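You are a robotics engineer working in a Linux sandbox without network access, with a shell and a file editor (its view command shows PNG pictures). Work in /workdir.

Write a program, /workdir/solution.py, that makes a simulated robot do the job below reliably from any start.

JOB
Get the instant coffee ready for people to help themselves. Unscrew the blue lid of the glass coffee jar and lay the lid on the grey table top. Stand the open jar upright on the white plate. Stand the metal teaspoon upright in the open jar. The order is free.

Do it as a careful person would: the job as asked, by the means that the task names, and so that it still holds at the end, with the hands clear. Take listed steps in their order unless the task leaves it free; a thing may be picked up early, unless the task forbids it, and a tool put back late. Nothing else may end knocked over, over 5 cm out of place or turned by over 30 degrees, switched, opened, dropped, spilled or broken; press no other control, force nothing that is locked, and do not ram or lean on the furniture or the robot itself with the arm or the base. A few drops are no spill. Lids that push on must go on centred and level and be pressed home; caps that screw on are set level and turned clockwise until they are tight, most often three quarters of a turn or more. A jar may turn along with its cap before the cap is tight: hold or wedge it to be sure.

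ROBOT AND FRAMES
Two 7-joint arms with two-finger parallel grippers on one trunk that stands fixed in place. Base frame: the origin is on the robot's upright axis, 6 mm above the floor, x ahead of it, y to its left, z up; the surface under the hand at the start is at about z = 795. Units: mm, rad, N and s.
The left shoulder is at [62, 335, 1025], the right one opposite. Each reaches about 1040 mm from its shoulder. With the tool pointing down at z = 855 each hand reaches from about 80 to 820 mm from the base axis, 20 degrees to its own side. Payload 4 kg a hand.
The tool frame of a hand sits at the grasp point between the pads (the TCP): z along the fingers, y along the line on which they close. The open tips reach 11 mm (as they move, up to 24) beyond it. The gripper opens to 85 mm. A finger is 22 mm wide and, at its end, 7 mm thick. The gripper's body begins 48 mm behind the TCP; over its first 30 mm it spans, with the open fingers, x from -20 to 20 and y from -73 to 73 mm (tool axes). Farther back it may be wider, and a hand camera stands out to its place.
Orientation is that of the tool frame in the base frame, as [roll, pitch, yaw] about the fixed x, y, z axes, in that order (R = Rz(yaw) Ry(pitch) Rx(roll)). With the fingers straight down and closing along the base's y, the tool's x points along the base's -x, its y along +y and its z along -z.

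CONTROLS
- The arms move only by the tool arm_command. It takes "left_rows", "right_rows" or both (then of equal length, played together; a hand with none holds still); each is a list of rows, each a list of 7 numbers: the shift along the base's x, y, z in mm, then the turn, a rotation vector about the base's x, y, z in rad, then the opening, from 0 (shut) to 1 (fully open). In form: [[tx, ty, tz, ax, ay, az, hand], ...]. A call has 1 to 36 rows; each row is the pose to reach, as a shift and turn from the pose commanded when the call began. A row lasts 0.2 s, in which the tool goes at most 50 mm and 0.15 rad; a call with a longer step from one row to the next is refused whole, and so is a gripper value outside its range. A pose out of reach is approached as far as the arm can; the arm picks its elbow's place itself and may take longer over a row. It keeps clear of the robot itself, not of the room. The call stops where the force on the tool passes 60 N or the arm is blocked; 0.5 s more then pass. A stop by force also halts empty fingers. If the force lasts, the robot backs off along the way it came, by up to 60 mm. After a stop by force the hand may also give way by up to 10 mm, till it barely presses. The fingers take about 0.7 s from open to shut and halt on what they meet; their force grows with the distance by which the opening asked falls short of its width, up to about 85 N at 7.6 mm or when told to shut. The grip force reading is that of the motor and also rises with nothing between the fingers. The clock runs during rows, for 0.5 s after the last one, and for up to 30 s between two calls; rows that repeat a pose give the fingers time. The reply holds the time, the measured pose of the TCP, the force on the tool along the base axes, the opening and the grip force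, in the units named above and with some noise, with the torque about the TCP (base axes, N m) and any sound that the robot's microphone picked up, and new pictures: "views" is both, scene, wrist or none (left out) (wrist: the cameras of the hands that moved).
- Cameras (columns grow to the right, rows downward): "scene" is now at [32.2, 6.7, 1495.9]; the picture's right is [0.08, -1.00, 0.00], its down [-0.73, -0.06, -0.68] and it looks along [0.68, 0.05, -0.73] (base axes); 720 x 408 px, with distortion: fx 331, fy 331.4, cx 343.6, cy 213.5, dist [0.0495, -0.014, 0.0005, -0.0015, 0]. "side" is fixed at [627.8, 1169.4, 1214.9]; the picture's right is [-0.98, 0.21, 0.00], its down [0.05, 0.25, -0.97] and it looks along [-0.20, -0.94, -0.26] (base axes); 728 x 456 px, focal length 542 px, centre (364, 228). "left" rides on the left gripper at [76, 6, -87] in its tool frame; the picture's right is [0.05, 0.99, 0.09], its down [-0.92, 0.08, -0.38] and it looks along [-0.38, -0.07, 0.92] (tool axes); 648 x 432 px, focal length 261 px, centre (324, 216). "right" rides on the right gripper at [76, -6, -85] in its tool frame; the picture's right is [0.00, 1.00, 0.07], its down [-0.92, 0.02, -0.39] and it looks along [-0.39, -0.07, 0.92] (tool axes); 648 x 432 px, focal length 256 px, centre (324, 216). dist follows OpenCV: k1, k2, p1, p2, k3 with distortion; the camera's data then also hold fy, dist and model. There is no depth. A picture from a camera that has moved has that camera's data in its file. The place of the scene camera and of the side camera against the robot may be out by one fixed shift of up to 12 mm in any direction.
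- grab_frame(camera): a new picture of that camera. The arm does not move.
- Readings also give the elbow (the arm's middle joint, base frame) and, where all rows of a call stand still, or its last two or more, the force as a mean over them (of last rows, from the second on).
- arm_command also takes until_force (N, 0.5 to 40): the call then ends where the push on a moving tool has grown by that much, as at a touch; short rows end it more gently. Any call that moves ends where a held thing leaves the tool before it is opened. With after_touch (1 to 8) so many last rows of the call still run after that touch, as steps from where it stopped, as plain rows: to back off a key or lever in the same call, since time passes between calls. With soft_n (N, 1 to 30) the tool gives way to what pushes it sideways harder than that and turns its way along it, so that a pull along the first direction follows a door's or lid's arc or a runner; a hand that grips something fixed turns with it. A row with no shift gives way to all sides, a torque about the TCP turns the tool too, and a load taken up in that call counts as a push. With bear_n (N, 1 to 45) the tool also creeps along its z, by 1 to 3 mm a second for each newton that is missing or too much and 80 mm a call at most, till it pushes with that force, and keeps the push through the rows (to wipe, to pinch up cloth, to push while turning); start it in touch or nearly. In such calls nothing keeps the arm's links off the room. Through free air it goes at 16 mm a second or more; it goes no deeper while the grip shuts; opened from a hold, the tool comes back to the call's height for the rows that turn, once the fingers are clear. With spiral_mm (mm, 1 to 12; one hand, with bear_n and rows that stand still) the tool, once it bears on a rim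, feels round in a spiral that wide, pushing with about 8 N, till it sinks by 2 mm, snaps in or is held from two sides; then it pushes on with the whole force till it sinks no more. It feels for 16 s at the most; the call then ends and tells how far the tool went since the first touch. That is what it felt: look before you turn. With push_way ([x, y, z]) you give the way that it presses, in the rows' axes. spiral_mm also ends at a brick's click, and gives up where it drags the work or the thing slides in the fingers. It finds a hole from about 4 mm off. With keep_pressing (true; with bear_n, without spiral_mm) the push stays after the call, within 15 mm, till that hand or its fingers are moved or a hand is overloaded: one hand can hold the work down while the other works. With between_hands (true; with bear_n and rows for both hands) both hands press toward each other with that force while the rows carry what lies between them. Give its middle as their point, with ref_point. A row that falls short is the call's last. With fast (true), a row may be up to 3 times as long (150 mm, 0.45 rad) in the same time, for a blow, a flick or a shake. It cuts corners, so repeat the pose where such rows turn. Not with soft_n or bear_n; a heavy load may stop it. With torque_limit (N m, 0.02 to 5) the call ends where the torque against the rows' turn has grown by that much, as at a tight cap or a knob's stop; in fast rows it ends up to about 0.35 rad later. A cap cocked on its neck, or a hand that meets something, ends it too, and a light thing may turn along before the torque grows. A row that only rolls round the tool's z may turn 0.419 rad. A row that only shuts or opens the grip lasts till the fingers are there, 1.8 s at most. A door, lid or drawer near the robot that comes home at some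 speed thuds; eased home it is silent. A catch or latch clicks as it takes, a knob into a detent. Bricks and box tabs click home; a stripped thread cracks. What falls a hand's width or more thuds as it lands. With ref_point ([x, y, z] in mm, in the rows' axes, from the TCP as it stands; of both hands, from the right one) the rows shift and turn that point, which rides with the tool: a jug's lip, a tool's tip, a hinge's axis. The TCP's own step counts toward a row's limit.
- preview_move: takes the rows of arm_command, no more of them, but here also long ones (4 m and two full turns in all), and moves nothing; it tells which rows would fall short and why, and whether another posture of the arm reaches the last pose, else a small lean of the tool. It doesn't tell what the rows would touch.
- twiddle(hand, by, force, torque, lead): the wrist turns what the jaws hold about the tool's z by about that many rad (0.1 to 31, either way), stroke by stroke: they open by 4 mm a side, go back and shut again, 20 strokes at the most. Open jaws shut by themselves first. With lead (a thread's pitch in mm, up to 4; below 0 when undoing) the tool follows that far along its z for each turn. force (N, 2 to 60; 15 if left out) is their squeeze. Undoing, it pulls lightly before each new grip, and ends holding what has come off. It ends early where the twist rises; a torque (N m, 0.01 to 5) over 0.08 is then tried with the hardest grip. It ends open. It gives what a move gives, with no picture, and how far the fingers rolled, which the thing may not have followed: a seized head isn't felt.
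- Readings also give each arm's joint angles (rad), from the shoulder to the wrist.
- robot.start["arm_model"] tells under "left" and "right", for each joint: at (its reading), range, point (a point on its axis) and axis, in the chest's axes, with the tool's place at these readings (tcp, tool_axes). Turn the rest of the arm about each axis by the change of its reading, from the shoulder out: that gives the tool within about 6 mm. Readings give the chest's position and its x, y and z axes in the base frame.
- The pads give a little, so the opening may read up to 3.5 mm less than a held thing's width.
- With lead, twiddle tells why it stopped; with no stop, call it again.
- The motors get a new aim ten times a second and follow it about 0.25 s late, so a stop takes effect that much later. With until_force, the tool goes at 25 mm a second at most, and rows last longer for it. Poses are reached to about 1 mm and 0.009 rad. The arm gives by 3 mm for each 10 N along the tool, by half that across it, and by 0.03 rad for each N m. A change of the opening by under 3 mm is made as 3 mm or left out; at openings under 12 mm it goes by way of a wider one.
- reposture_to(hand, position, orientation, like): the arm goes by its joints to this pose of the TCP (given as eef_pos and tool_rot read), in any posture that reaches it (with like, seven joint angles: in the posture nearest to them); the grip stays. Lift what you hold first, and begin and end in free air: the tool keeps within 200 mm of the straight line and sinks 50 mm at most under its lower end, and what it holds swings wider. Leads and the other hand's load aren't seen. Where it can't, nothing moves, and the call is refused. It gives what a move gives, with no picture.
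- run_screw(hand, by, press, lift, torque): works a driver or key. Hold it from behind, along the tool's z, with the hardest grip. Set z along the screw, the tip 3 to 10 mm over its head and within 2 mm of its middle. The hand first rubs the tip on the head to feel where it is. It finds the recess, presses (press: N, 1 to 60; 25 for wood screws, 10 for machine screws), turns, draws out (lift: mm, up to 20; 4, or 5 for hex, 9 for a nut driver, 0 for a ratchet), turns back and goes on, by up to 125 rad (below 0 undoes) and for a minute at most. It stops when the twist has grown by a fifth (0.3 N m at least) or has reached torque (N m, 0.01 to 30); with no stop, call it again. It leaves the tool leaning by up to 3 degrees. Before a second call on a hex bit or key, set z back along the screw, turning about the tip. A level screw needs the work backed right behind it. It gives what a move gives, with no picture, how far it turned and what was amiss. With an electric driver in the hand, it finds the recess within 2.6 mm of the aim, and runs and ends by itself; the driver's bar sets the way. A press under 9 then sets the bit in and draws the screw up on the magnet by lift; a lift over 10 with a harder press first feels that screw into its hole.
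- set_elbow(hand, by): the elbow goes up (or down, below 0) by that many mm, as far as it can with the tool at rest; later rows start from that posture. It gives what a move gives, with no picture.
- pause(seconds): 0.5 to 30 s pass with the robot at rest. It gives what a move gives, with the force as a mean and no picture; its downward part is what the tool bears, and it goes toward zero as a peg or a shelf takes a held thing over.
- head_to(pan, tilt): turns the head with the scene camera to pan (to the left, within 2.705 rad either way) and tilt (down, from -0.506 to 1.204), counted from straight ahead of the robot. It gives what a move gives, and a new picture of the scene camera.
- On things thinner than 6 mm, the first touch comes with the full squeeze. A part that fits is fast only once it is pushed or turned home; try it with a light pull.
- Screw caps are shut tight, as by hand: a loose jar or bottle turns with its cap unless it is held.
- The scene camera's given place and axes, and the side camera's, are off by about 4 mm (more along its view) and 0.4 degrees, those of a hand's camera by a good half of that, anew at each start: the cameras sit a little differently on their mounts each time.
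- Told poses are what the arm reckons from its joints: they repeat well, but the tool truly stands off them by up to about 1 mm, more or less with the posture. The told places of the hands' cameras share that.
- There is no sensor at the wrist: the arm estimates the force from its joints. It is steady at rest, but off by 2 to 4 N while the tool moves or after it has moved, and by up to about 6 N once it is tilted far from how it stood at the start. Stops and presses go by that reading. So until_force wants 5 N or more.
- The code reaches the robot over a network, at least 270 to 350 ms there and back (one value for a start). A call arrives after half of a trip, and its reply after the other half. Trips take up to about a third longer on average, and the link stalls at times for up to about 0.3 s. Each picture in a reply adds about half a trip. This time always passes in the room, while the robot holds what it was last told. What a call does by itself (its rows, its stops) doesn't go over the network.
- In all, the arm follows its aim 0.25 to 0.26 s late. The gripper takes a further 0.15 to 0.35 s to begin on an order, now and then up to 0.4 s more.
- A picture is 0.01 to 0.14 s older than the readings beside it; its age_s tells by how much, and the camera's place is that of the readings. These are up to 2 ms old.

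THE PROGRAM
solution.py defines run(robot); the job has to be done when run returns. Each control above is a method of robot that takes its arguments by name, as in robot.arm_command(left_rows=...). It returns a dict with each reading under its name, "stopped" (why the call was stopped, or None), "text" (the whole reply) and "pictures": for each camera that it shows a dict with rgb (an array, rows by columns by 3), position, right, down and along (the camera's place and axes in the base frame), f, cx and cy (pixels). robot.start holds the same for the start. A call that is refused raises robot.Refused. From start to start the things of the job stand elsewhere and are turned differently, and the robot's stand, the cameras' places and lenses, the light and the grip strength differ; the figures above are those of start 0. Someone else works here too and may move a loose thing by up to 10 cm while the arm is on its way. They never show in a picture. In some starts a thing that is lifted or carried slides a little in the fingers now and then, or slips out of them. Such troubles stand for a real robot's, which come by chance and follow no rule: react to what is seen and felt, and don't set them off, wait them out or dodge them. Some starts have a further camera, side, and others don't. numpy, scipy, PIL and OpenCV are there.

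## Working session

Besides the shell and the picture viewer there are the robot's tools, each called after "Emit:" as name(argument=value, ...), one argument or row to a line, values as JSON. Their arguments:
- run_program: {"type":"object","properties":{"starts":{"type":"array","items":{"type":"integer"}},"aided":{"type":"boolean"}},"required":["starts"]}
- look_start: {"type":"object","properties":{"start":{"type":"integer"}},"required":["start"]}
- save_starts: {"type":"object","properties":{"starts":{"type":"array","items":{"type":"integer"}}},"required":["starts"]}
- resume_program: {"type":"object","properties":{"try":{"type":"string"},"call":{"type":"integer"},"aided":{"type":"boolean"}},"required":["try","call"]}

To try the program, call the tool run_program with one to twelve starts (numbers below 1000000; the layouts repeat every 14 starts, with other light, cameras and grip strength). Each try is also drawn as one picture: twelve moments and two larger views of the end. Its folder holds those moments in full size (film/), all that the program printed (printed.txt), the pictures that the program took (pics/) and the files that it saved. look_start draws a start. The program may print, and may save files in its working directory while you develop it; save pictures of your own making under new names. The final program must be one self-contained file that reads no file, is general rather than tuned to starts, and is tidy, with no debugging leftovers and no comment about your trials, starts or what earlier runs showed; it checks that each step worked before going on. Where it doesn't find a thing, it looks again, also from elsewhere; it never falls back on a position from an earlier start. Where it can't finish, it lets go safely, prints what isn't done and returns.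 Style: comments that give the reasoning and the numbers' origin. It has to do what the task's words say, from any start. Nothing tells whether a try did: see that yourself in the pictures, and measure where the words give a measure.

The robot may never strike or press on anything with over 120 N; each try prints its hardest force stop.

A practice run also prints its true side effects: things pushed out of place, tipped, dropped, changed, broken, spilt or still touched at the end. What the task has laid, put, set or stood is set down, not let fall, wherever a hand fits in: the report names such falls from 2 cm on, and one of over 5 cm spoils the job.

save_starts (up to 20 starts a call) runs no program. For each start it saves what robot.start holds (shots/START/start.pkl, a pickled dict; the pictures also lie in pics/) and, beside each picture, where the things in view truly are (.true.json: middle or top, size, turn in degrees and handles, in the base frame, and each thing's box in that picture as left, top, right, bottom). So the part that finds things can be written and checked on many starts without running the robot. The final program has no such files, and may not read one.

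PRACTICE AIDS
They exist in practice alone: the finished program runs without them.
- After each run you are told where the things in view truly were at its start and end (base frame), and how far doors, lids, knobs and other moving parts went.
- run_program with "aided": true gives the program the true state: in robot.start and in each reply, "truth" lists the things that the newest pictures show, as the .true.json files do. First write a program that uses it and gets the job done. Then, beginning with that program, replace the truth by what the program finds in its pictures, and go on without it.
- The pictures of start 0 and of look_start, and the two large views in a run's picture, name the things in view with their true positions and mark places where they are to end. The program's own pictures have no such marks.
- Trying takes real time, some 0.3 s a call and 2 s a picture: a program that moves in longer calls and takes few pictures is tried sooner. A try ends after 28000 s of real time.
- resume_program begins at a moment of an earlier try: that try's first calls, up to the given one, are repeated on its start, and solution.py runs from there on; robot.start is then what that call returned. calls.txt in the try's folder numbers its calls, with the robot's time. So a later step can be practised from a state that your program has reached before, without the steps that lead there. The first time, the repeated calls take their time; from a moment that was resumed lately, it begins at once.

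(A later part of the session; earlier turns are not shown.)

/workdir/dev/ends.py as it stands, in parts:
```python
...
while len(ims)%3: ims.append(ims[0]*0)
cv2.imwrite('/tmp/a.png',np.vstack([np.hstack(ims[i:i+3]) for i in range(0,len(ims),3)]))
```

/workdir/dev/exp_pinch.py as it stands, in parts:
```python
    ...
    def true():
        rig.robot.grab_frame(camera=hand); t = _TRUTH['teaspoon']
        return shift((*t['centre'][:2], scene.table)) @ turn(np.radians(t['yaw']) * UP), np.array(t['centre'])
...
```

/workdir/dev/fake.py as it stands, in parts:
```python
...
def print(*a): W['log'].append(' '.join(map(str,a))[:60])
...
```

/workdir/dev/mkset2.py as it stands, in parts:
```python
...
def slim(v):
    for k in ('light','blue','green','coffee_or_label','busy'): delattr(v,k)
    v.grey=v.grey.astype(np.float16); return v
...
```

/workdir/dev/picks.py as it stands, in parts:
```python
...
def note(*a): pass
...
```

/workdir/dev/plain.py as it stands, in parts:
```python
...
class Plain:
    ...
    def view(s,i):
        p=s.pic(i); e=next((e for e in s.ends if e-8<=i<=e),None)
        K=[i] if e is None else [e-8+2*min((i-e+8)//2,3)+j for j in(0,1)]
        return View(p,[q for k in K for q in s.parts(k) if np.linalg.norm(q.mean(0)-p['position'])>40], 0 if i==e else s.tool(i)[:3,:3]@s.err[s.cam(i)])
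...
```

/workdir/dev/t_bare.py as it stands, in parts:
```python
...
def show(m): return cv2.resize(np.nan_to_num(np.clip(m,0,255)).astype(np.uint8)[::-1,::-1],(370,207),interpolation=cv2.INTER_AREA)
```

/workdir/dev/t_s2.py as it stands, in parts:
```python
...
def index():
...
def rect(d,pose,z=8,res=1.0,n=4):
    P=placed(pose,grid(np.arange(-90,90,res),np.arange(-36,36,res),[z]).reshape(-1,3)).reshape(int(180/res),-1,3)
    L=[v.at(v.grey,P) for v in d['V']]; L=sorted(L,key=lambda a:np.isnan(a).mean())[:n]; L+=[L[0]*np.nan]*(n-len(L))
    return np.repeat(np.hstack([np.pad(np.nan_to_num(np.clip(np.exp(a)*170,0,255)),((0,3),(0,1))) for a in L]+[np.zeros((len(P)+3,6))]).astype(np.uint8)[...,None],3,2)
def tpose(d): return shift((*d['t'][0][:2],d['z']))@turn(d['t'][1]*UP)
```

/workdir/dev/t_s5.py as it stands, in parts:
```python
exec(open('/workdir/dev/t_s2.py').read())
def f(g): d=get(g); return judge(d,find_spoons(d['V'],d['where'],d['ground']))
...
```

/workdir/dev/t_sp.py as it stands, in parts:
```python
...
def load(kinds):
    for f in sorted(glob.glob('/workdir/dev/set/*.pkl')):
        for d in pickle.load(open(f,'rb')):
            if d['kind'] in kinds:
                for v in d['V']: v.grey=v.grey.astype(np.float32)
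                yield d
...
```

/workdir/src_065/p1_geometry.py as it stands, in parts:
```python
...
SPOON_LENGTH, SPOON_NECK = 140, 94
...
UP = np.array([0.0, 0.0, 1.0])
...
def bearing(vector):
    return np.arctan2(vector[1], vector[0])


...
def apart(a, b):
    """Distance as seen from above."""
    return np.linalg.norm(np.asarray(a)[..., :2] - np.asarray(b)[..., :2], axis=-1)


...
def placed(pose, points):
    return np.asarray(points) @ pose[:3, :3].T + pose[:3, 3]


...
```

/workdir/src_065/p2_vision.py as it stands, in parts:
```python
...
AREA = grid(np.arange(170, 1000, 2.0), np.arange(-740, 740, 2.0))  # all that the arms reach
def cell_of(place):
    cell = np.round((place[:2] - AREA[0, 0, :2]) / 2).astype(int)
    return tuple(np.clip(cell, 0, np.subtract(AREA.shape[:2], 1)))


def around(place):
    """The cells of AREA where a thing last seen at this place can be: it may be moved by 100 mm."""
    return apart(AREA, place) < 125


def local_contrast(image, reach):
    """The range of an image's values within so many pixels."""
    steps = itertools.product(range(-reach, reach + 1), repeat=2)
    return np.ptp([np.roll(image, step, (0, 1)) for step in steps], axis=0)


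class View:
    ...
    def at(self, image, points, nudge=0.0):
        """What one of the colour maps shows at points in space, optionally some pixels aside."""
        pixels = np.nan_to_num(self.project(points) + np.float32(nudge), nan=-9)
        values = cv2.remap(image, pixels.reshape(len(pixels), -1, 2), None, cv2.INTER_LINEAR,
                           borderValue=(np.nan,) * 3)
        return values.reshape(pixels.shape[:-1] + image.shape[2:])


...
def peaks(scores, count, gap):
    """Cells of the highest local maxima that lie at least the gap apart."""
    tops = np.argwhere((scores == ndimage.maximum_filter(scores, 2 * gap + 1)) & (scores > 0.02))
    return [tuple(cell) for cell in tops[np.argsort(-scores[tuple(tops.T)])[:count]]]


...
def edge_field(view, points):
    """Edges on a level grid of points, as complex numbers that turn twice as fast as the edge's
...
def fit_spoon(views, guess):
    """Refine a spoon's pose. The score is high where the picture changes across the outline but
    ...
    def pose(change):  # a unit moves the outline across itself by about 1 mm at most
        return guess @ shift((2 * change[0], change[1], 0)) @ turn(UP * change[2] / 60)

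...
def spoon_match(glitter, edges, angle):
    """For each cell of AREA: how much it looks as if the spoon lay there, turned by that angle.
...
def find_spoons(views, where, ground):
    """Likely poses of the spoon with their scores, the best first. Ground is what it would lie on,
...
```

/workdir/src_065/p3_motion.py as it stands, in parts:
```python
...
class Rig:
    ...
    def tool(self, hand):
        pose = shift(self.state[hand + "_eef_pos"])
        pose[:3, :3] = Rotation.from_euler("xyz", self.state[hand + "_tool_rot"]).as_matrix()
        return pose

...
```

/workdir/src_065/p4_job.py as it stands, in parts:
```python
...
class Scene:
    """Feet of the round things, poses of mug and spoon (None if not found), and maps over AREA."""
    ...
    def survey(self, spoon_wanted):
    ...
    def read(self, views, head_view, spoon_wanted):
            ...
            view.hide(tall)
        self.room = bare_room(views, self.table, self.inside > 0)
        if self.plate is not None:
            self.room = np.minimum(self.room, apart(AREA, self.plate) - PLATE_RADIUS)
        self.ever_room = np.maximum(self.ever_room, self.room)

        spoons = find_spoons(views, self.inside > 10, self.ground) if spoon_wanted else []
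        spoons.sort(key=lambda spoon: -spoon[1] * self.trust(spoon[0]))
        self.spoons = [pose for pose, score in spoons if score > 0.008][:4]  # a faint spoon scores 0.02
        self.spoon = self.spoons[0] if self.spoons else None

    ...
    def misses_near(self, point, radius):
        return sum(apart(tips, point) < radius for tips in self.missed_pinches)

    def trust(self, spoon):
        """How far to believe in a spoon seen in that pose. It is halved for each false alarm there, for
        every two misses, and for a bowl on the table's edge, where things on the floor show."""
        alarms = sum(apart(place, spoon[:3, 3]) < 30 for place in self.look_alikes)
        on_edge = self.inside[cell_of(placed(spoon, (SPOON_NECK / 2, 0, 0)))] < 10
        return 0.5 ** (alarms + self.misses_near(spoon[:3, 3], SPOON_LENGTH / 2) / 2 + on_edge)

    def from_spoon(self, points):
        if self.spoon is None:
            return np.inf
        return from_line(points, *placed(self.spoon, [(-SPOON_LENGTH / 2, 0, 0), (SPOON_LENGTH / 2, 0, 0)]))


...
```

```bash
cd /workdir && cat dev/t_s2.py; echo ------; cat dev/mkset2.py; echo -----; cat dev/plain.py; echo ----; cat dev/off.py; echo ----; cat dev/mk_close.py; echo ---; cat dev/t_lie.py; ls dev/set2 | tr '\n' ' '; df -h /workdir | tail -1; free -g | head -2
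```

```text
import os; os.environ['OMP_NUM_THREADS']='1'; os.environ['OPENBLAS_NUM_THREADS']='1'
exec(open('/workdir/dev/rep.py').read())
cv2.setNumThreads(1)
from multiprocessing import Pool
def note(*a): pass
def index():
    if os.path.exists('/workdir/dev/set2.idx'): return pickle.load(open('/workdir/dev/set2.idx','rb'))
    I=[];seen=set()
    for f in sorted(glob.glob('/workdir/dev/set2/*.pkl'),reverse=True):
        for k,d in enumerate(pickle.load(open(f,'rb'))):
            key=(d['kind'],d['name'].split('start')[1],*np.round((d['c'] if d['kind']=='F' else d['t'][0])[:2]/20))
            if key not in seen:
                seen.add(key); g=f'/workdir/dev/set2/one/{len(I)}.pk'; os.makedirs(os.path.dirname(g),exist_ok=True); pickle.dump(d,open(g,'wb')); I.append((d['kind'],g))
    pickle.dump(I,open('/workdir/dev/set2.idx','wb')); return I
def get(g):
    if isinstance(g,int): g=f'/workdir/dev/set2/one/{g}.pk'
    d=pickle.load(open(g,'rb')); d['id']=int(os.path.basename(g)[:-3])
    for v in d['V']: v.grey=v.grey.astype(np.float32)
    d['ground']=AREA+(d['g'][...,None] if 'g' in d else d['z'])*UP; d['n']=d['name'].split('start')[1]
    return d
def judge(d,F):
    c,yaw,tilt=d['t']; k=next((k for k,f in enumerate(F) if apart(f[0][:3,3],c)<15),None); fa=max([f[1] for f in F if apart(f[0][:3,3],c)>=15],default=0)
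    if k is None: return dict(id=d['id'],n=d['n'],rank=99,s=0,f=fa,e=np.full(3,np.nan))
    e=turn(-yaw*UP)[:3,:3]@(F[k][0][:3,3]-c); e[2]=np.degrees(wrap(bearing(F[k][0][:,0])-yaw))
    return dict(id=d['id'],n=d['n'],rank=k,s=F[k][1],f=fa,e=e)
def pmap(fn,kinds):
    with Pool(2) as p: return p.map(fn,[g for k,g in index() if k in kinds],1)
def report(J,worst=12):
    J=sorted(J,key=lambda j:j['s']/max(j['f'],1e-3)); print('n',len(J),'rank0',sum(j['rank']==0 for j in J),'rank<4',sum(j['rank']<4 for j in J),'flips',sum(abs(j['e'][2])>90 for j in J),'err95',np.nanquantile(np.abs([j['e'] for j in J]),.95,axis=0),'maxfalse %.0f'%(1000*max(j['f'] for j in J)))
    print('  ',' '.join(f"#{j['id']}/{j['n']} r{j['rank']} {1000*j['s']:.0f}/{1000*j['f']:.0f};" for j in J[:worst]))
def rect(d,pose,z=8,res=1.0,n=4):
    P=placed(pose,grid(np.arange(-90,90,res),np.arange(-36,36,res),[z]).reshape(-1,3)).reshape(int(180/res),-1,3)
    L=[v.at(v.grey,P) for v in d['V']]; L=sorted(L,key=lambda a:np.isnan(a).mean())[:n]; L+=[L[0]*np.nan]*(n-len(L))
    return np.repeat(np.hstack([np.pad(np.nan_to_num(np.clip(np.exp(a)*170,0,255)),((0,3),(0,1))) for a in L]+[np.zeros((len(P)+3,6))]).astype(np.uint8)[...,None],3,2)
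def tpose(d): return shift((*d['t'][0][:2],d['z']))@turn(d['t'][1]*UP)
------
exec(open('/workdir/dev/plain.py').read())
def note(*a): pass
def slim(v):
    for k in ('light','blue','green','coffee_or_label','busy'): delattr(v,k)
    v.grey=v.grey.astype(np.float16); return v
def tspoon(R,i):
    t=R.truth(i).get('teaspoon'); return t and (np.array(t['centre']),np.radians(t['yaw']),t['tilt'])
os.makedirs('/workdir/dev/set2',exist_ok=True)
for name in sys.argv[1:]:
  if os.path.exists(f'/workdir/dev/set2/{name}.pkl'): continue
  try:
    R=Rec(name); W=R.who(); D=[]; sc=Scene(None); seen=[]
    if R.n!=8 or not tspoon(R,len(R.rec)-1): continue
    for S in R.surveys():
        i=S[-1]; t=tspoon(R,i)
        if not t or t[0][2]>850 or any(apart(t[0],c)<8 for c in seen): continue
        seen.append(t[0]); V=[R.view(k) for k in S]; H=V.pop(); sc.read(V,H,False); sc.begun=True
        D.append(dict(kind='S',name=name,i=i,V=[slim(v) for v in V],where=sc.inside>10,z=sc.table,t=t,room=sc.room.astype(np.float16),g=sc.ground[...,2].astype(np.float32)))
    seen=[]
    for i in R.frames:
        w=W.get(i-1,''); t=tspoon(R,i); c=R.rig.state=R.state(i)
        if '_spoon/close_in' in w and 'stand_spoon' not in w:
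            c=R.rig.tool(R.cam(i))[:3,3]
            if any(apart(c,a)<20 and (apart(t[0],b)<8 or apart(t[0],c)>200) for a,b in seen): continue
            seen.append((c,t[0]))
            D.append(dict(kind='C' if apart(t[0],c)<130 else 'F',name=name,i=i,V=[slim(R.view(i))],where=(apart(AREA,c)<135)&(sc.inside>0),z=sc.table,t=t,c=c))
    pickle.dump(D,open(f'/workdir/dev/set2/{name}.pkl','wb'))
  except Exception as e: print(name,'ERR',repr(e))
-----
# views of a try of the final build, from its pictures alone
exec(open('/workdir/dev/rep.py').read())
import json
ST=pickle.load(open('/workdir/shots/0/start.pkl','rb')); ARMS={h:Arm(ST,h) for h in SIDE}
class Plain:
    def __init__(s,name):
        s.name=name; s.F=[f for f in sorted(glob.glob(f'/workdir/runs/{name}/pics/*.png')) if not os.path.basename(f).startswith(('000','001'))]
        s.ends=[i for i,f in enumerate(s.F) if 'scene' in f]; s.mount={}; s.err={}
        for j,h in enumerate(SIDE):
            s.mount[h]=np.linalg.solve(s.campose(2+j),stand_pose(h,STANDS[1]))
            s.err[h]=camera_error([(s.pic(i),s.tool(i)) for i in range(j,8,2)])
        s.close=[i for i in range(len(s.F)) if not any(e-8<=i<=e for e in s.ends)]
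    def cam(s,i): return s.F[i].split('_')[-1][:-4]
    def meta(s,i): p=json.load(open(s.F[i][:-4]+'.json')); p['position']=np.array(p['position']); return p
    def pic(s,i): return dict(s.meta(i),rgb=cv2.imread(s.F[i])[...,::-1].copy())
    def campose(s,i): p=s.meta(i); return make_pose(p['position'],p['along'],np.array(p['right']))
    def tool(s,i): return s.campose(i)@s.mount[s.cam(i)]
    def parts(s,i):
        q=ARMS[s.cam(i)].solve(s.tool(i),any_roll=True)
        return [placed(s.tool(i),p) for p in hand_parts(85)] if q is None else ARMS[s.cam(i)].parts(q,hand_parts(85))
    def view(s,i):
        p=s.pic(i); e=next((e for e in s.ends if e-8<=i<=e),None)
        K=[i] if e is None else [e-8+2*min((i-e+8)//2,3)+j for j in(0,1)]
        return View(p,[q for k in K for q in s.parts(k) if np.linalg.norm(q.mean(0)-p['position'])>40], 0 if i==e else s.tool(i)[:3,:3]@s.err[s.cam(i)])
    def survey(s,k): V=[s.view(i) for i in range(s.ends[k]-8,s.ends[k]+1)]; return V[:-1],V[-1]
    crop=Rec.crop
----
import pickle,glob,time,sys,os
for f in sorted(glob.glob('/workdir/src/p[0-9]*.py')): exec(compile(open(f).read(),f,'exec'))
np.set_printoptions(precision=1,suppress=True,linewidth=200)
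def survey_data(s,use=(0,1,2)):
    st=pickle.load(open(f'/workdir/shots/{s}/start.pkl','rb')); arms={h:Arm(st,h) for h in SIDE}
    sh=[pickle.load(open(f,'rb')) for f in sorted(glob.glob(f'/workdir/runs/011_start{s}/shot*.pkl'))]
    th={t['name']:t for r in sh for t in r['truth']}
    P=[(400,340,1200,12),(520,140,1200,16),(640,340,1180,25)]; V=[]; err={}
    def tool(h,i): x,y,z,t=P[i]; t=np.radians(t); return make_pose((x,SIDE[h]*y,z),(np.sin(t),0,-np.cos(t)),np.array([1.,0,0]))
    def cam(c): return make_pose(c['position'],c['along'],np.array(c['right']))
    def real(h,c):
        T=shift(st[h+'_eef_pos']); T[:3,:3]=Rotation.from_euler('xyz',st[h+'_tool_rot']).as_matrix()
        return cam(c)@np.linalg.inv(cam(st['pictures'][h]))@T
    for j,h in enumerate(SIDE):
        err[h]=camera_error([(sh[2*i+j]['pictures'][h],real(h,sh[2*i+j]['pictures'][h])) for i in use])
    for i in use:
        scr=[p for h in SIDE for p in arms[h].parts(arms[h].solve(tool(h,i)),hand_parts(85))]
        for j,h in enumerate(SIDE):
            c=sh[2*i+j]['pictures'][h]; V.append(View(c,[p for k,p in enumerate(scr) if k not in(11*j+7,11*j+8)],tool(h,i)[:3,:3]@err[h]))
    return V,View(sh[6]['pictures']['scene'],scr),th,err

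VERB=False
def _f(x):
    if isinstance(x,(float,np.floating)): return '%.2f'%x
    if isinstance(x,(list,tuple)): return '('+' '.join(map(_f,x))+')'
    return str(x)
def note(*a):
    if VERB: print('   note',*map(_f,a))
def tfoot(t): return np.array(t['centre'][:2]+[t['foot_top_z'][0]])
----
# close looks at the lying spoon, with the survey's maps
exec(open('/workdir/dev/plain.py').read())
from multiprocessing import Pool
cv2.setNumThreads(1)
class R: 
    def holder(s,n): return None
def one(name):
    P=Plain(name); sc=Scene(R()); V,H=P.survey(0); sc.measure_table(V,H); out=[]
    for i in P.close:
        T=P.tool(i)
        if T[2,2]<-.85 and 100<T[2,3]-sc.table<128 and i>P.ends[1]:
            spot=T[:3,3]+T[:3,2]*(sc.table-T[2,3])/T[2,2]; p=P.pic(i)
            F=find_spoons([P.view(i)],around(spot)&(sc.inside>0),AREA+sc.table*UP)
            if F and F[0][1]>0.015:
                out.append(dict(name=name,i=i,n=len(out),spot=spot,T=T,pic=p,screens=[q for q in P.parts(i) if np.linalg.norm(q.mean(0)-p['position'])>40],corr=T[:3,:3]@P.err[P.cam(i)],F=F))
    return out
names=[os.path.basename(d) for r in sys.argv[1:] for d in sorted(glob.glob(f'/workdir/runs/{r}_*'))]
D=sum(Pool(2).map(one,names,1),[]); pickle.dump(D,open('/workdir/dev/close.pkl','wb')); print(len(D))
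---
exec(open('/workdir/dev/plain.py').read())
from multiprocessing import Pool
cv2.setNumThreads(1)
D=pickle.load(open('/workdir/dev/close.pkl','rb'))
_so=spoon_outline; ROLLS=[0,np.pi,np.pi-.6,np.pi+.6]
def rolled(roll):
    p=placed(turn((roll,0,0),(0,0,9)),_so()[0]); p[:,2]+=2-p[:,2].min() if roll==0 else 1-p[:,2].min()
    return p,np.sign(np.cos(roll))*unit(np.cross(UP,np.roll(p,-1,0)-np.roll(p,1,0)))
def one(k):
    d=D[k]; V=View(d['pic'],d['screens'],d['corr']); g=d['F'][0][0]; out=[]
    for r in ROLLS:
        globals()['spoon_outline']=lambda:rolled(r)
        f=[fit_spoon([V],g@turn(s*UP,(46,0,0))) for s in np.arange(-.36,.37,.12)]
        out.append(fit_spoon([V],max(f,key=lambda x:x[1])[0]))
    return out
t=time.time(); R=Pool(2).map(one,range(len(D))); print(time.time()-t); pickle.dump(R,open('/tmp/lie.pkl','wb'))
first=np.array([[f[1] for f in r] for r,d in zip(R,D) if d['n']==0]); print(len(first),np.sort(first[:,0]/first[:,1:].max(1))[:25].round(2),np.sort(first[:,0])[:8].round(2))
ims=[]
for k,(d,r) in enumerate(zip(D,R)):
    b=int(np.argmax([f[1] for f in r]))
    if b:
        V=View(d['pic'],(),d['corr']); P=r[b][0]
        class X:
            name=d['name']; view=lambda s,i:V; pic=lambda s,i:dict(rgb=d['pic']['rgb'].copy())
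        o=Rec.crop(X(),d['i'],P[:3,3],88,280,[(placed(P,rolled(ROLLS[b])[0]),(255,0,0))])[:,85:195].copy()
        for j,t in enumerate([d['name'][-3:]+' n%d b%d'%(d['n'],b),' '.join('%d'%(100*f[1]) for f in r)]): cv2.putText(o,t,(1,10+265*j),0,.4,(0,0,255))
        ims.append(o)
while len(ims)%12: ims.append(ims[0]*0)
save([ims[i:i+12] for i in range(0,min(len(ims),60),12)])
017_start20.pkl 017_start25.pkl 017_start28.pkl 017_start29.pkl 017_start30.pkl 017_start31.pkl 017_start32.pkl 017_start33.pkl 018_start25.pkl 019_start34.pkl 019_start35.pkl 019_start36.pkl 019_start37.pkl 019_start38.pkl 019_start39.pkl 019_start40.pkl 019_start41.pkl 019_start42.pkl 019_start43.pkl 020_start35.pkl 020_start36.pkl 020_start37.pkl 020_start38.pkl 020_start41.pkl 020_start42.pkl 020_start43.pkl 021_start21.pkl 021_start25.pkl 021_start29.pkl 021_start34.pkl 021_start35.pkl 021_start38.pkl 021_start40.pkl 021_start41.pkl 022_start29.pkl 023_start29.pkl 024_start37.pkl 025_start29.pkl 026_start45.pkl 026_start48.pkl 026_start50.pkl 026_start52.pkl 026_start53.pkl 026_start54.pkl 027_start51.pkl 028_start51.pkl 031_start37.pkl 031_start41.pkl 031_start46.pkl 031_start47.pkl 031_start51.pkl 031_start55.pkl 040_start34.pkl 040_start38.pkl 040_start40.pkl 040_start46.pkl 040_start47.pkl 040_start55.pkl 041_start56.pkl 041_start57.pkl 041_start58.pkl 041_start59.pkl 041_start60.pkl 041_start61.pkl 041_start62.pkl 041_start63.pkl 041_start64.pkl 041_start65.pkl 041_start66.pkl 041_start67.pkl 042_start68.pkl 042_start69.pkl 042_start70.pkl 042_start71.pkl 042_start72.pkl 042_start73.pkl 042_start74.pkl 042_start75.pkl 042_start78.pkl 042_start80.pkl 042_start81.pkl 043_start82.pkl 044_start33.pkl 044_start44.pkl 044_start49.pkl 044_start82.pkl one /dev/vda        252G   14G   68G  17% /
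               total        used        free      shared  buff/cache   available
Mem:               3           0           3           0           0           3
```

```bash
cd /workdir && cat > dev/t_183.py <<'E'
exec(open('/workdir/dev/mkset2.py').read().split("for name in sys")[0])
P=Plain('066_start183'); sc=Scene(None); V,H=P.survey(0); sc.read(V,H,False); sc.begun=True; print(sc.table,P.err)
i=next(i for i,f in enumerate(P.F) if '500_right' in f); T=P.tool(i)
F=find_spoons([P.view(i)],around(T[:3,3]),sc.ground); true=F[0][0]; print(true[:3,3],np.degrees(bearing(true[:,0])),F[0][1])
D=[]
for k in range(3,15):
    V,H=P.survey(k); sc.read(V,H,False)
    D.append(dict(kind='S',name=P.name,i=k,V=[slim(v) for v in V],where=sc.inside>10,z=sc.table,t=(true[:3,3],bearing(true[:,0]),0),room=sc.room.astype(np.float16),g=sc.ground[...,2].astype(np.float32)))
pickle.dump(D,open('/workdir/dev/s183.pkl','wb'))
E
time python dev/t_183.py
cat > dev/t_183b.py <<'E'
exec(open('/workdir/dev/t_s2.py').read())
D=pickle.load(open('/workdir/dev/s183.pkl','rb'))
rows=[]
for d in D[:4]:
    for v in d['V']: v.grey=v.grey.astype(np.float32)
    views=d['V']; ground=AREA+d['g'][...,None]*UP; level=ground+8*UP
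    contrast = np.nanmedian([local_contrast(view.at(view.grey, level), 1) for view in views], 0)
    glitter = np.nan_to_num(np.clip(2.5 * contrast - 0.2, 0, 1), nan=0.3)
    edges = np.nan_to_num(np.nanmean([edge_field(view, level) for view in views], 0))
    angles = np.radians(np.arange(0, 360, 6)); matches = [spoon_match(glitter, edges, a) for a in angles]; best=np.max(matches,0)
    pk=peaks(best*d['where'],60,6); c=cell_of(d['t'][0])
    print(d['i'],'true best %.3f'%best[c[0]-3:c[0]+4,c[1]-3:c[1]+4].max(),'fit %.3f'%fit_spoon(views,tpose(d))[1],'rank',[k for k,p in enumerate(pk) if apart(AREA[p],d['t'][0])<20])
    print('  ',[(*AREA[p][:2].astype(int).tolist(),round(float(best[p]),3)) for p in pk[:16]])
    print('  ',[(*p[:2,3].astype(int).tolist(),round(float(s),4)) for p,s in find_spoons(views,d['where'],ground)])
    rows.append(rect(d,tpose(d),n=8))
    if d['i']==3: M=np.hstack([np.clip(x[::-1,::-1][100:,120:560],0,1) for x in (glitter,np.abs(edges),best*5)])
a=np.vstack([np.hstack(rows[:2]),np.hstack(rows[2:])]); M=np.repeat((M*255).astype(np.uint8)[...,None],3,2)
a=cv2.resize(a,(M.shape[1],int(a.shape[0]*M.shape[1]/a.shape[1])))
cv2.imwrite('/tmp/a.png',np.vstack([a,M]))
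E
time python dev/t_183b.py
```

```text
800.25 {'left': array([ 0. , -2.5,  2.8]), 'right': array([0.5, 0.2, 4.2])}
[533.  -60.3 800.2] -15.93908484152444 0.05112626
3 true best 0.093 fit 0.069 rank [11]
   [(494, -206, 0.217), (436, 380, 0.205), (438, 340, 0.193), (492, -172, 0.18), (460, 380, 0.172), (436, 358, 0.172), (508, -172, 0.15), (286, -328, 0.122), (510, -208, 0.12), (440, 60, 0.119), (660, 354, 0.114), (548, -66, 0.109), (608, 342, 0.104), (660, 330, 0.099), (442, 100, 0.098), (484, 418, 0.096)]
   [(437, 366, 0.0175), (492, -194, 0.0162), (294, -330, 0.0082), (439, 72, 0.0081), (543, -60, 0.0076), (673, 363, 0.0016), (599, 344, 0.0002)]
4 true best 0.087 fit 0.044 rank [10]
   [(436, 386, 0.279), (438, 342, 0.234), (494, -204, 0.203), (492, -172, 0.177), (460, 380, 0.147), (508, -162, 0.138), (444, 462, 0.135), (198, 408, 0.128), (258, -252, 0.125), (446, 284, 0.123), (544, -64, 0.116), (236, 456, 0.116), (440, 62, 0.109), (664, 334, 0.103), (658, 356, 0.103), (222, -12, 0.098)]
   [(436, 375, 0.0244), (438, 335, 0.0141), (492, -185, 0.0139), (257, -241, 0.0112), (201, 405, 0.0087), (437, 56, 0.0071), (239, 459, 0.0061), (531, -62, 0.005), (448, 466, 0.0047), (437, 281, 0.0046), (662, 344, 0.0004)]
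5 true best 0.115 fit 0.048 rank [6]
   [(494, -206, 0.226), (436, 384, 0.214), (438, 342, 0.208), (492, -172, 0.182), (460, 382, 0.154), (508, -172, 0.131), (546, -66, 0.131), (202, 48, 0.125), (224, -510, 0.124), (206, -434, 0.124), (200, 374, 0.122), (440, 60, 0.119), (436, 460, 0.119), (218, -350, 0.119), (656, 354, 0.117), (270, 456, 0.113)]
   [(437, 367, 0.0212), (492, -195, 0.0169), (223, -515, 0.0098), (202, 371, 0.0086), (215, -430, 0.0086), (440, 69, 0.0083), (206, 48, 0.0081), (540, -64, 0.0074), (203, -352, 0.0063), (432, 436, 0.0056)]
6 true best 0.100 fit 0.053 rank [8]
   [(436, 380, 0.218), (494, -206, 0.217), (436, 342, 0.212), (492, -172, 0.199), (436, 464, 0.173), (508, -172, 0.14), (460, 380, 0.14), (224, 454, 0.128), (544, -64, 0.125), (446, 278, 0.11), (656, 326, 0.109), (258, -254, 0.106), (440, 62, 0.106), (660, 358, 0.101), (510, -208, 0.098), (608, 346, 0.096)]
   [(437, 347, 0.0198), (491, -181, 0.0146), (428, 438, 0.0086), (449, 386, 0.0084), (257, -241, 0.0084), (438, 63, 0.0072), (541, -63, 0.0068), (223, 456, 0.0067), (437, 293, 0.0038), (660, 345, 0.0007)]
real	1m1.558s
user	1m0.077s
sys	0m1.992s

real	0m50.551s
user	0m50.059s
sys	0m0.467s
```

View /tmp/a.png

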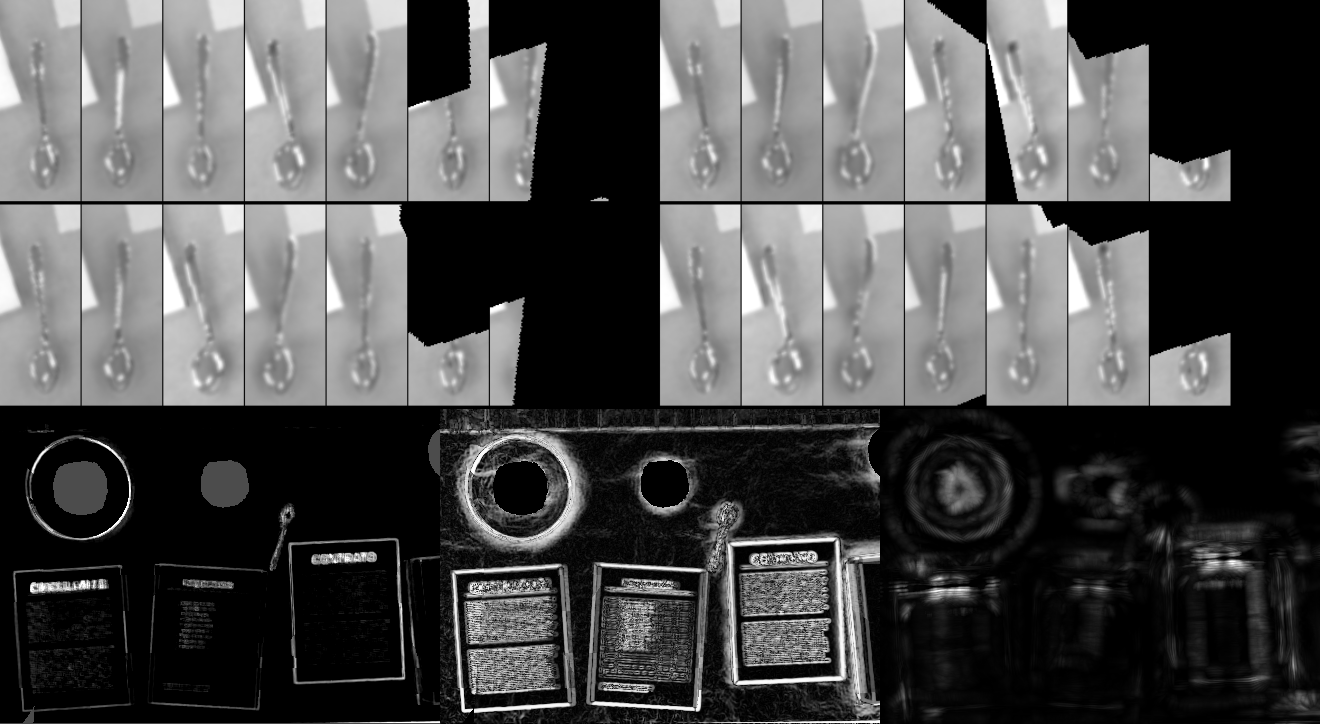

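```bash
cd /workdir && diff -r src src_065 && echo "src unchanged"; python - <<'E'
import glob
f=[f for f in glob.glob('/workdir/src/p*.py') if 'def trust' in open(f).read()][0]; s=open(f).read()
a='''        self.spoons = [pose for pose, score in spoons if score > 0.008][:4]  # a faint spoon scores 0.02
'''
b='''        # Where it mirrors the table's own grey, the spoon scores as little as 0.005; bold print scores 0.02.
        self.spoons = [pose for pose, score in spoons if score > 0.0025][:4]
'''
assert a in s; s=s.replace(a,b)
a=s[s.index('        """How far to believe in a spoon seen'):s.index('    def from_spoon')]
b='''        """How far to believe in a spoon seen in that pose. It is halved for each false alarm there, for
        every two misses, and for a bowl on the table's edge, where things on the floor show. Print stays
        where it is, so a bowl where the top was bare before counts fourfold: enough to outdo any print."""
        bowl = cell_of(placed(spoon, (SPOON_NECK / 2, 0, 0)))
        alarms = sum(apart(place, spoon[:3, 3]) < 30 for place in self.look_alikes)
        on_edge, newly_there = self.inside[bowl] < 10, self.ever_room[bowl] > self.room[bowl] + 10
        return 0.5 ** (alarms + self.misses_near(spoon[:3, 3], SPOON_LENGTH / 2) / 2 + on_edge - 2 * newly_there)

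'''
s=s.replace(a,b); open(f,'w').write(s); print(f)
E
diff -r src src_065
cat > dev/t_new.py <<'E'
import os; os.environ['OMP_NUM_THREADS']='1'; os.environ['OPENBLAS_NUM_THREADS']='1'
exec(open('/workdir/dev/plain.py').read())
from multiprocessing import Pool
cv2.setNumThreads(1)
_fs=find_spoons; LAST=[]
def find_spoons(*a): r=_fs(*a); LAST[:]=r; return r
def one(name):
    P=Plain(name); sc=Scene(None); out=[name]
    for k in range(min(len(P.ends)-1,6)):
        V,H=P.survey(k); sc.read(V,H,k>0); sc.begun=True
        if k:
            L=sorted(LAST,key=lambda s:-s[1]*sc.trust(s[0]))[:4]
            out.append(f'  {k}: '+' '.join('(%d,%d) %.0f x%g;'%(*p[:2,3],1000*s,sc.trust(p)) for p,s in L))
    print('\n'.join(out),flush=True)
Pool(2).map(one,sys.argv[1:],1)
E
timeout 560 python dev/t_new.py 066_start183 065_start165 065_start169 065_start170 065_start173 066_start177 066_start185
```

```text
src unchanged
/workdir/src/p4_job.py
diff -r src/p4_job.py src_065/p4_job.py
118,119c118
<         # Where it mirrors the table's own grey, the spoon scores as little as 0.005; bold print scores 0.02.
<         self.spoons = [pose for pose, score in spoons if score > 0.0025][:4]
---
>         self.spoons = [pose for pose, score in spoons if score > 0.008][:4]  # a faint spoon scores 0.02
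169,171c168
<         every two misses, and for a bowl on the table's edge, where things on the floor show. Print stays
<         where it is, so a bowl where the top was bare before counts fourfold: enough to outdo any print."""
<         bowl = cell_of(placed(spoon, (SPOON_NECK / 2, 0, 0)))
---
>         every two misses, and for a bowl on the table's edge, where things on the floor show."""
173,174c170,171
<         on_edge, newly_there = self.inside[bowl] < 10, self.ever_room[bowl] > self.room[bowl] + 10
<         return 0.5 ** (alarms + self.misses_near(spoon[:3, 3], SPOON_LENGTH / 2) / 2 + on_edge - 2 * newly_there)
---
>         on_edge = self.inside[cell_of(placed(spoon, (SPOON_NECK / 2, 0, 0)))] < 10
>         return 0.5 ** (alarms + self.misses_near(spoon[:3, 3], SPOON_LENGTH / 2) / 2 + on_edge)
065_start165
  1: (763,-127) 55 x1; (431,492) 23 x1; (635,-28) 11 x1; (459,192) 9 x1;
  2: (762,-126) 63 x1; (434,476) 21 x1; (635,-29) 11 x1; (459,192) 10 x1;
  3: (763,-127) 68 x1; (431,492) 21 x1; (595,-42) 16 x1; (594,20) 12 x1;
  4: (509,30) 66 x1; (517,-62) 23 x1; (431,491) 21 x1; (589,-17) 17 x1;
066_start183
  1: (625,-105) 60 x1; (438,350) 17 x1; (492,-194) 16 x1; (490,-149) 12 x1;
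  2: (663,-165) 32 x4; (492,-180) 16 x1; (438,338) 16 x1; (257,-242) 8 x1;
  3: (543,-60) 8 x4; (437,366) 17 x1; (492,-194) 16 x1; (294,-330) 8 x1;
  4: (436,375) 24 x1; (531,-62) 5 x4; (438,335) 14 x1; (492,-185) 14 x1;
  5: (540,-64) 7 x4; (437,367) 21 x1; (492,-195) 17 x1; (223,-515) 10 x1;
065_start169
  1: (624,-104) 118 x1; (436,379) 25 x1; (491,-208) 24 x1; (438,56) 13 x1;
  2: (487,-45) 97 x1; (437,345) 26 x1; (491,-208) 25 x1; (487,-139) 20 x1;
  3: (484,-5) 109 x4; (492,-98) 9 x4; (438,351) 28 x1; (490,-198) 23 x1;
065_start170
  1: (729,-280) 49 x1; (526,383) 31 x1; (190,-472) 16 x1; (482,-193) 14 x1;
  2: (659,-294) 46 x4; (526,361) 28 x1; (191,-470) 16 x1; (479,-204) 14 x1;
066_start177
  1: (603,-222) 81 x1; (440,401) 18 x1; (546,-144) 14 x1; (540,-237) 13 x1;
  2: (523,125) 74 x4; (440,401) 18 x1; (511,34) 4 x4; (504,-149) 12 x1;
065_start173
  1: (414,72) 67 x1; (597,-408) 21 x1; (605,504) 16 x1; (614,-123) 13 x1;
  2: (395,11) 56 x4; (597,-408) 23 x1; (605,504) 19 x1; (614,-123) 11 x1;
066_start185
  1: (304,31) 140 x1; (278,-9) 21 x1; (528,-410) 17 x1; (579,166) 11 x1;
  2: (281,8) 135 x1; (526,-430) 14 x1; (580,167) 10 x1; (581,212) 9 x1;
```

```bash
cd /workdir && sed -i 's/counts fourfold: enough to outdo any print\."""/counts fourfold: a faint spoon then draws level."""/' src/p4_job.py && ./fin.sh && diff solution.py dev/final_065.py; grep -c "note(\|HOOK" solution.py; cp solution.py dev/final_067.py; rm -rf src_067; cp -r src src_067
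```

```text
1815 solution.py
1009,1010c1009
<         # Where it mirrors the table's own grey, the spoon scores as little as 0.005; bold print scores 0.02.
<         self.spoons = [pose for pose, score in spoons if score > 0.0025][:4]
---
>         self.spoons = [pose for pose, score in spoons if score > 0.008][:4]  # a faint spoon scores 0.02
1060,1062c1059
<         every two misses, and for a bowl on the table's edge, where things on the floor show. Print stays
<         where it is, so a bowl where the top was bare before counts fourfold: a faint spoon then draws level."""
<         bowl = cell_of(placed(spoon, (SPOON_NECK / 2, 0, 0)))
---
>         every two misses, and for a bowl on the table's edge, where things on the floor show."""
1064,1065c1061,1062
<         on_edge, newly_there = self.inside[bowl] < 10, self.ever_room[bowl] > self.room[bowl] + 10
<         return 0.5 ** (alarms + self.misses_near(spoon[:3, 3], SPOON_LENGTH / 2) / 2 + on_edge - 2 * newly_there)
---
>         on_edge = self.inside[cell_of(placed(spoon, (SPOON_NECK / 2, 0, 0)))] < 10
>         return 0.5 ** (alarms + self.misses_near(spoon[:3, 3], SPOON_LENGTH / 2) / 2 + on_edge)
0
```

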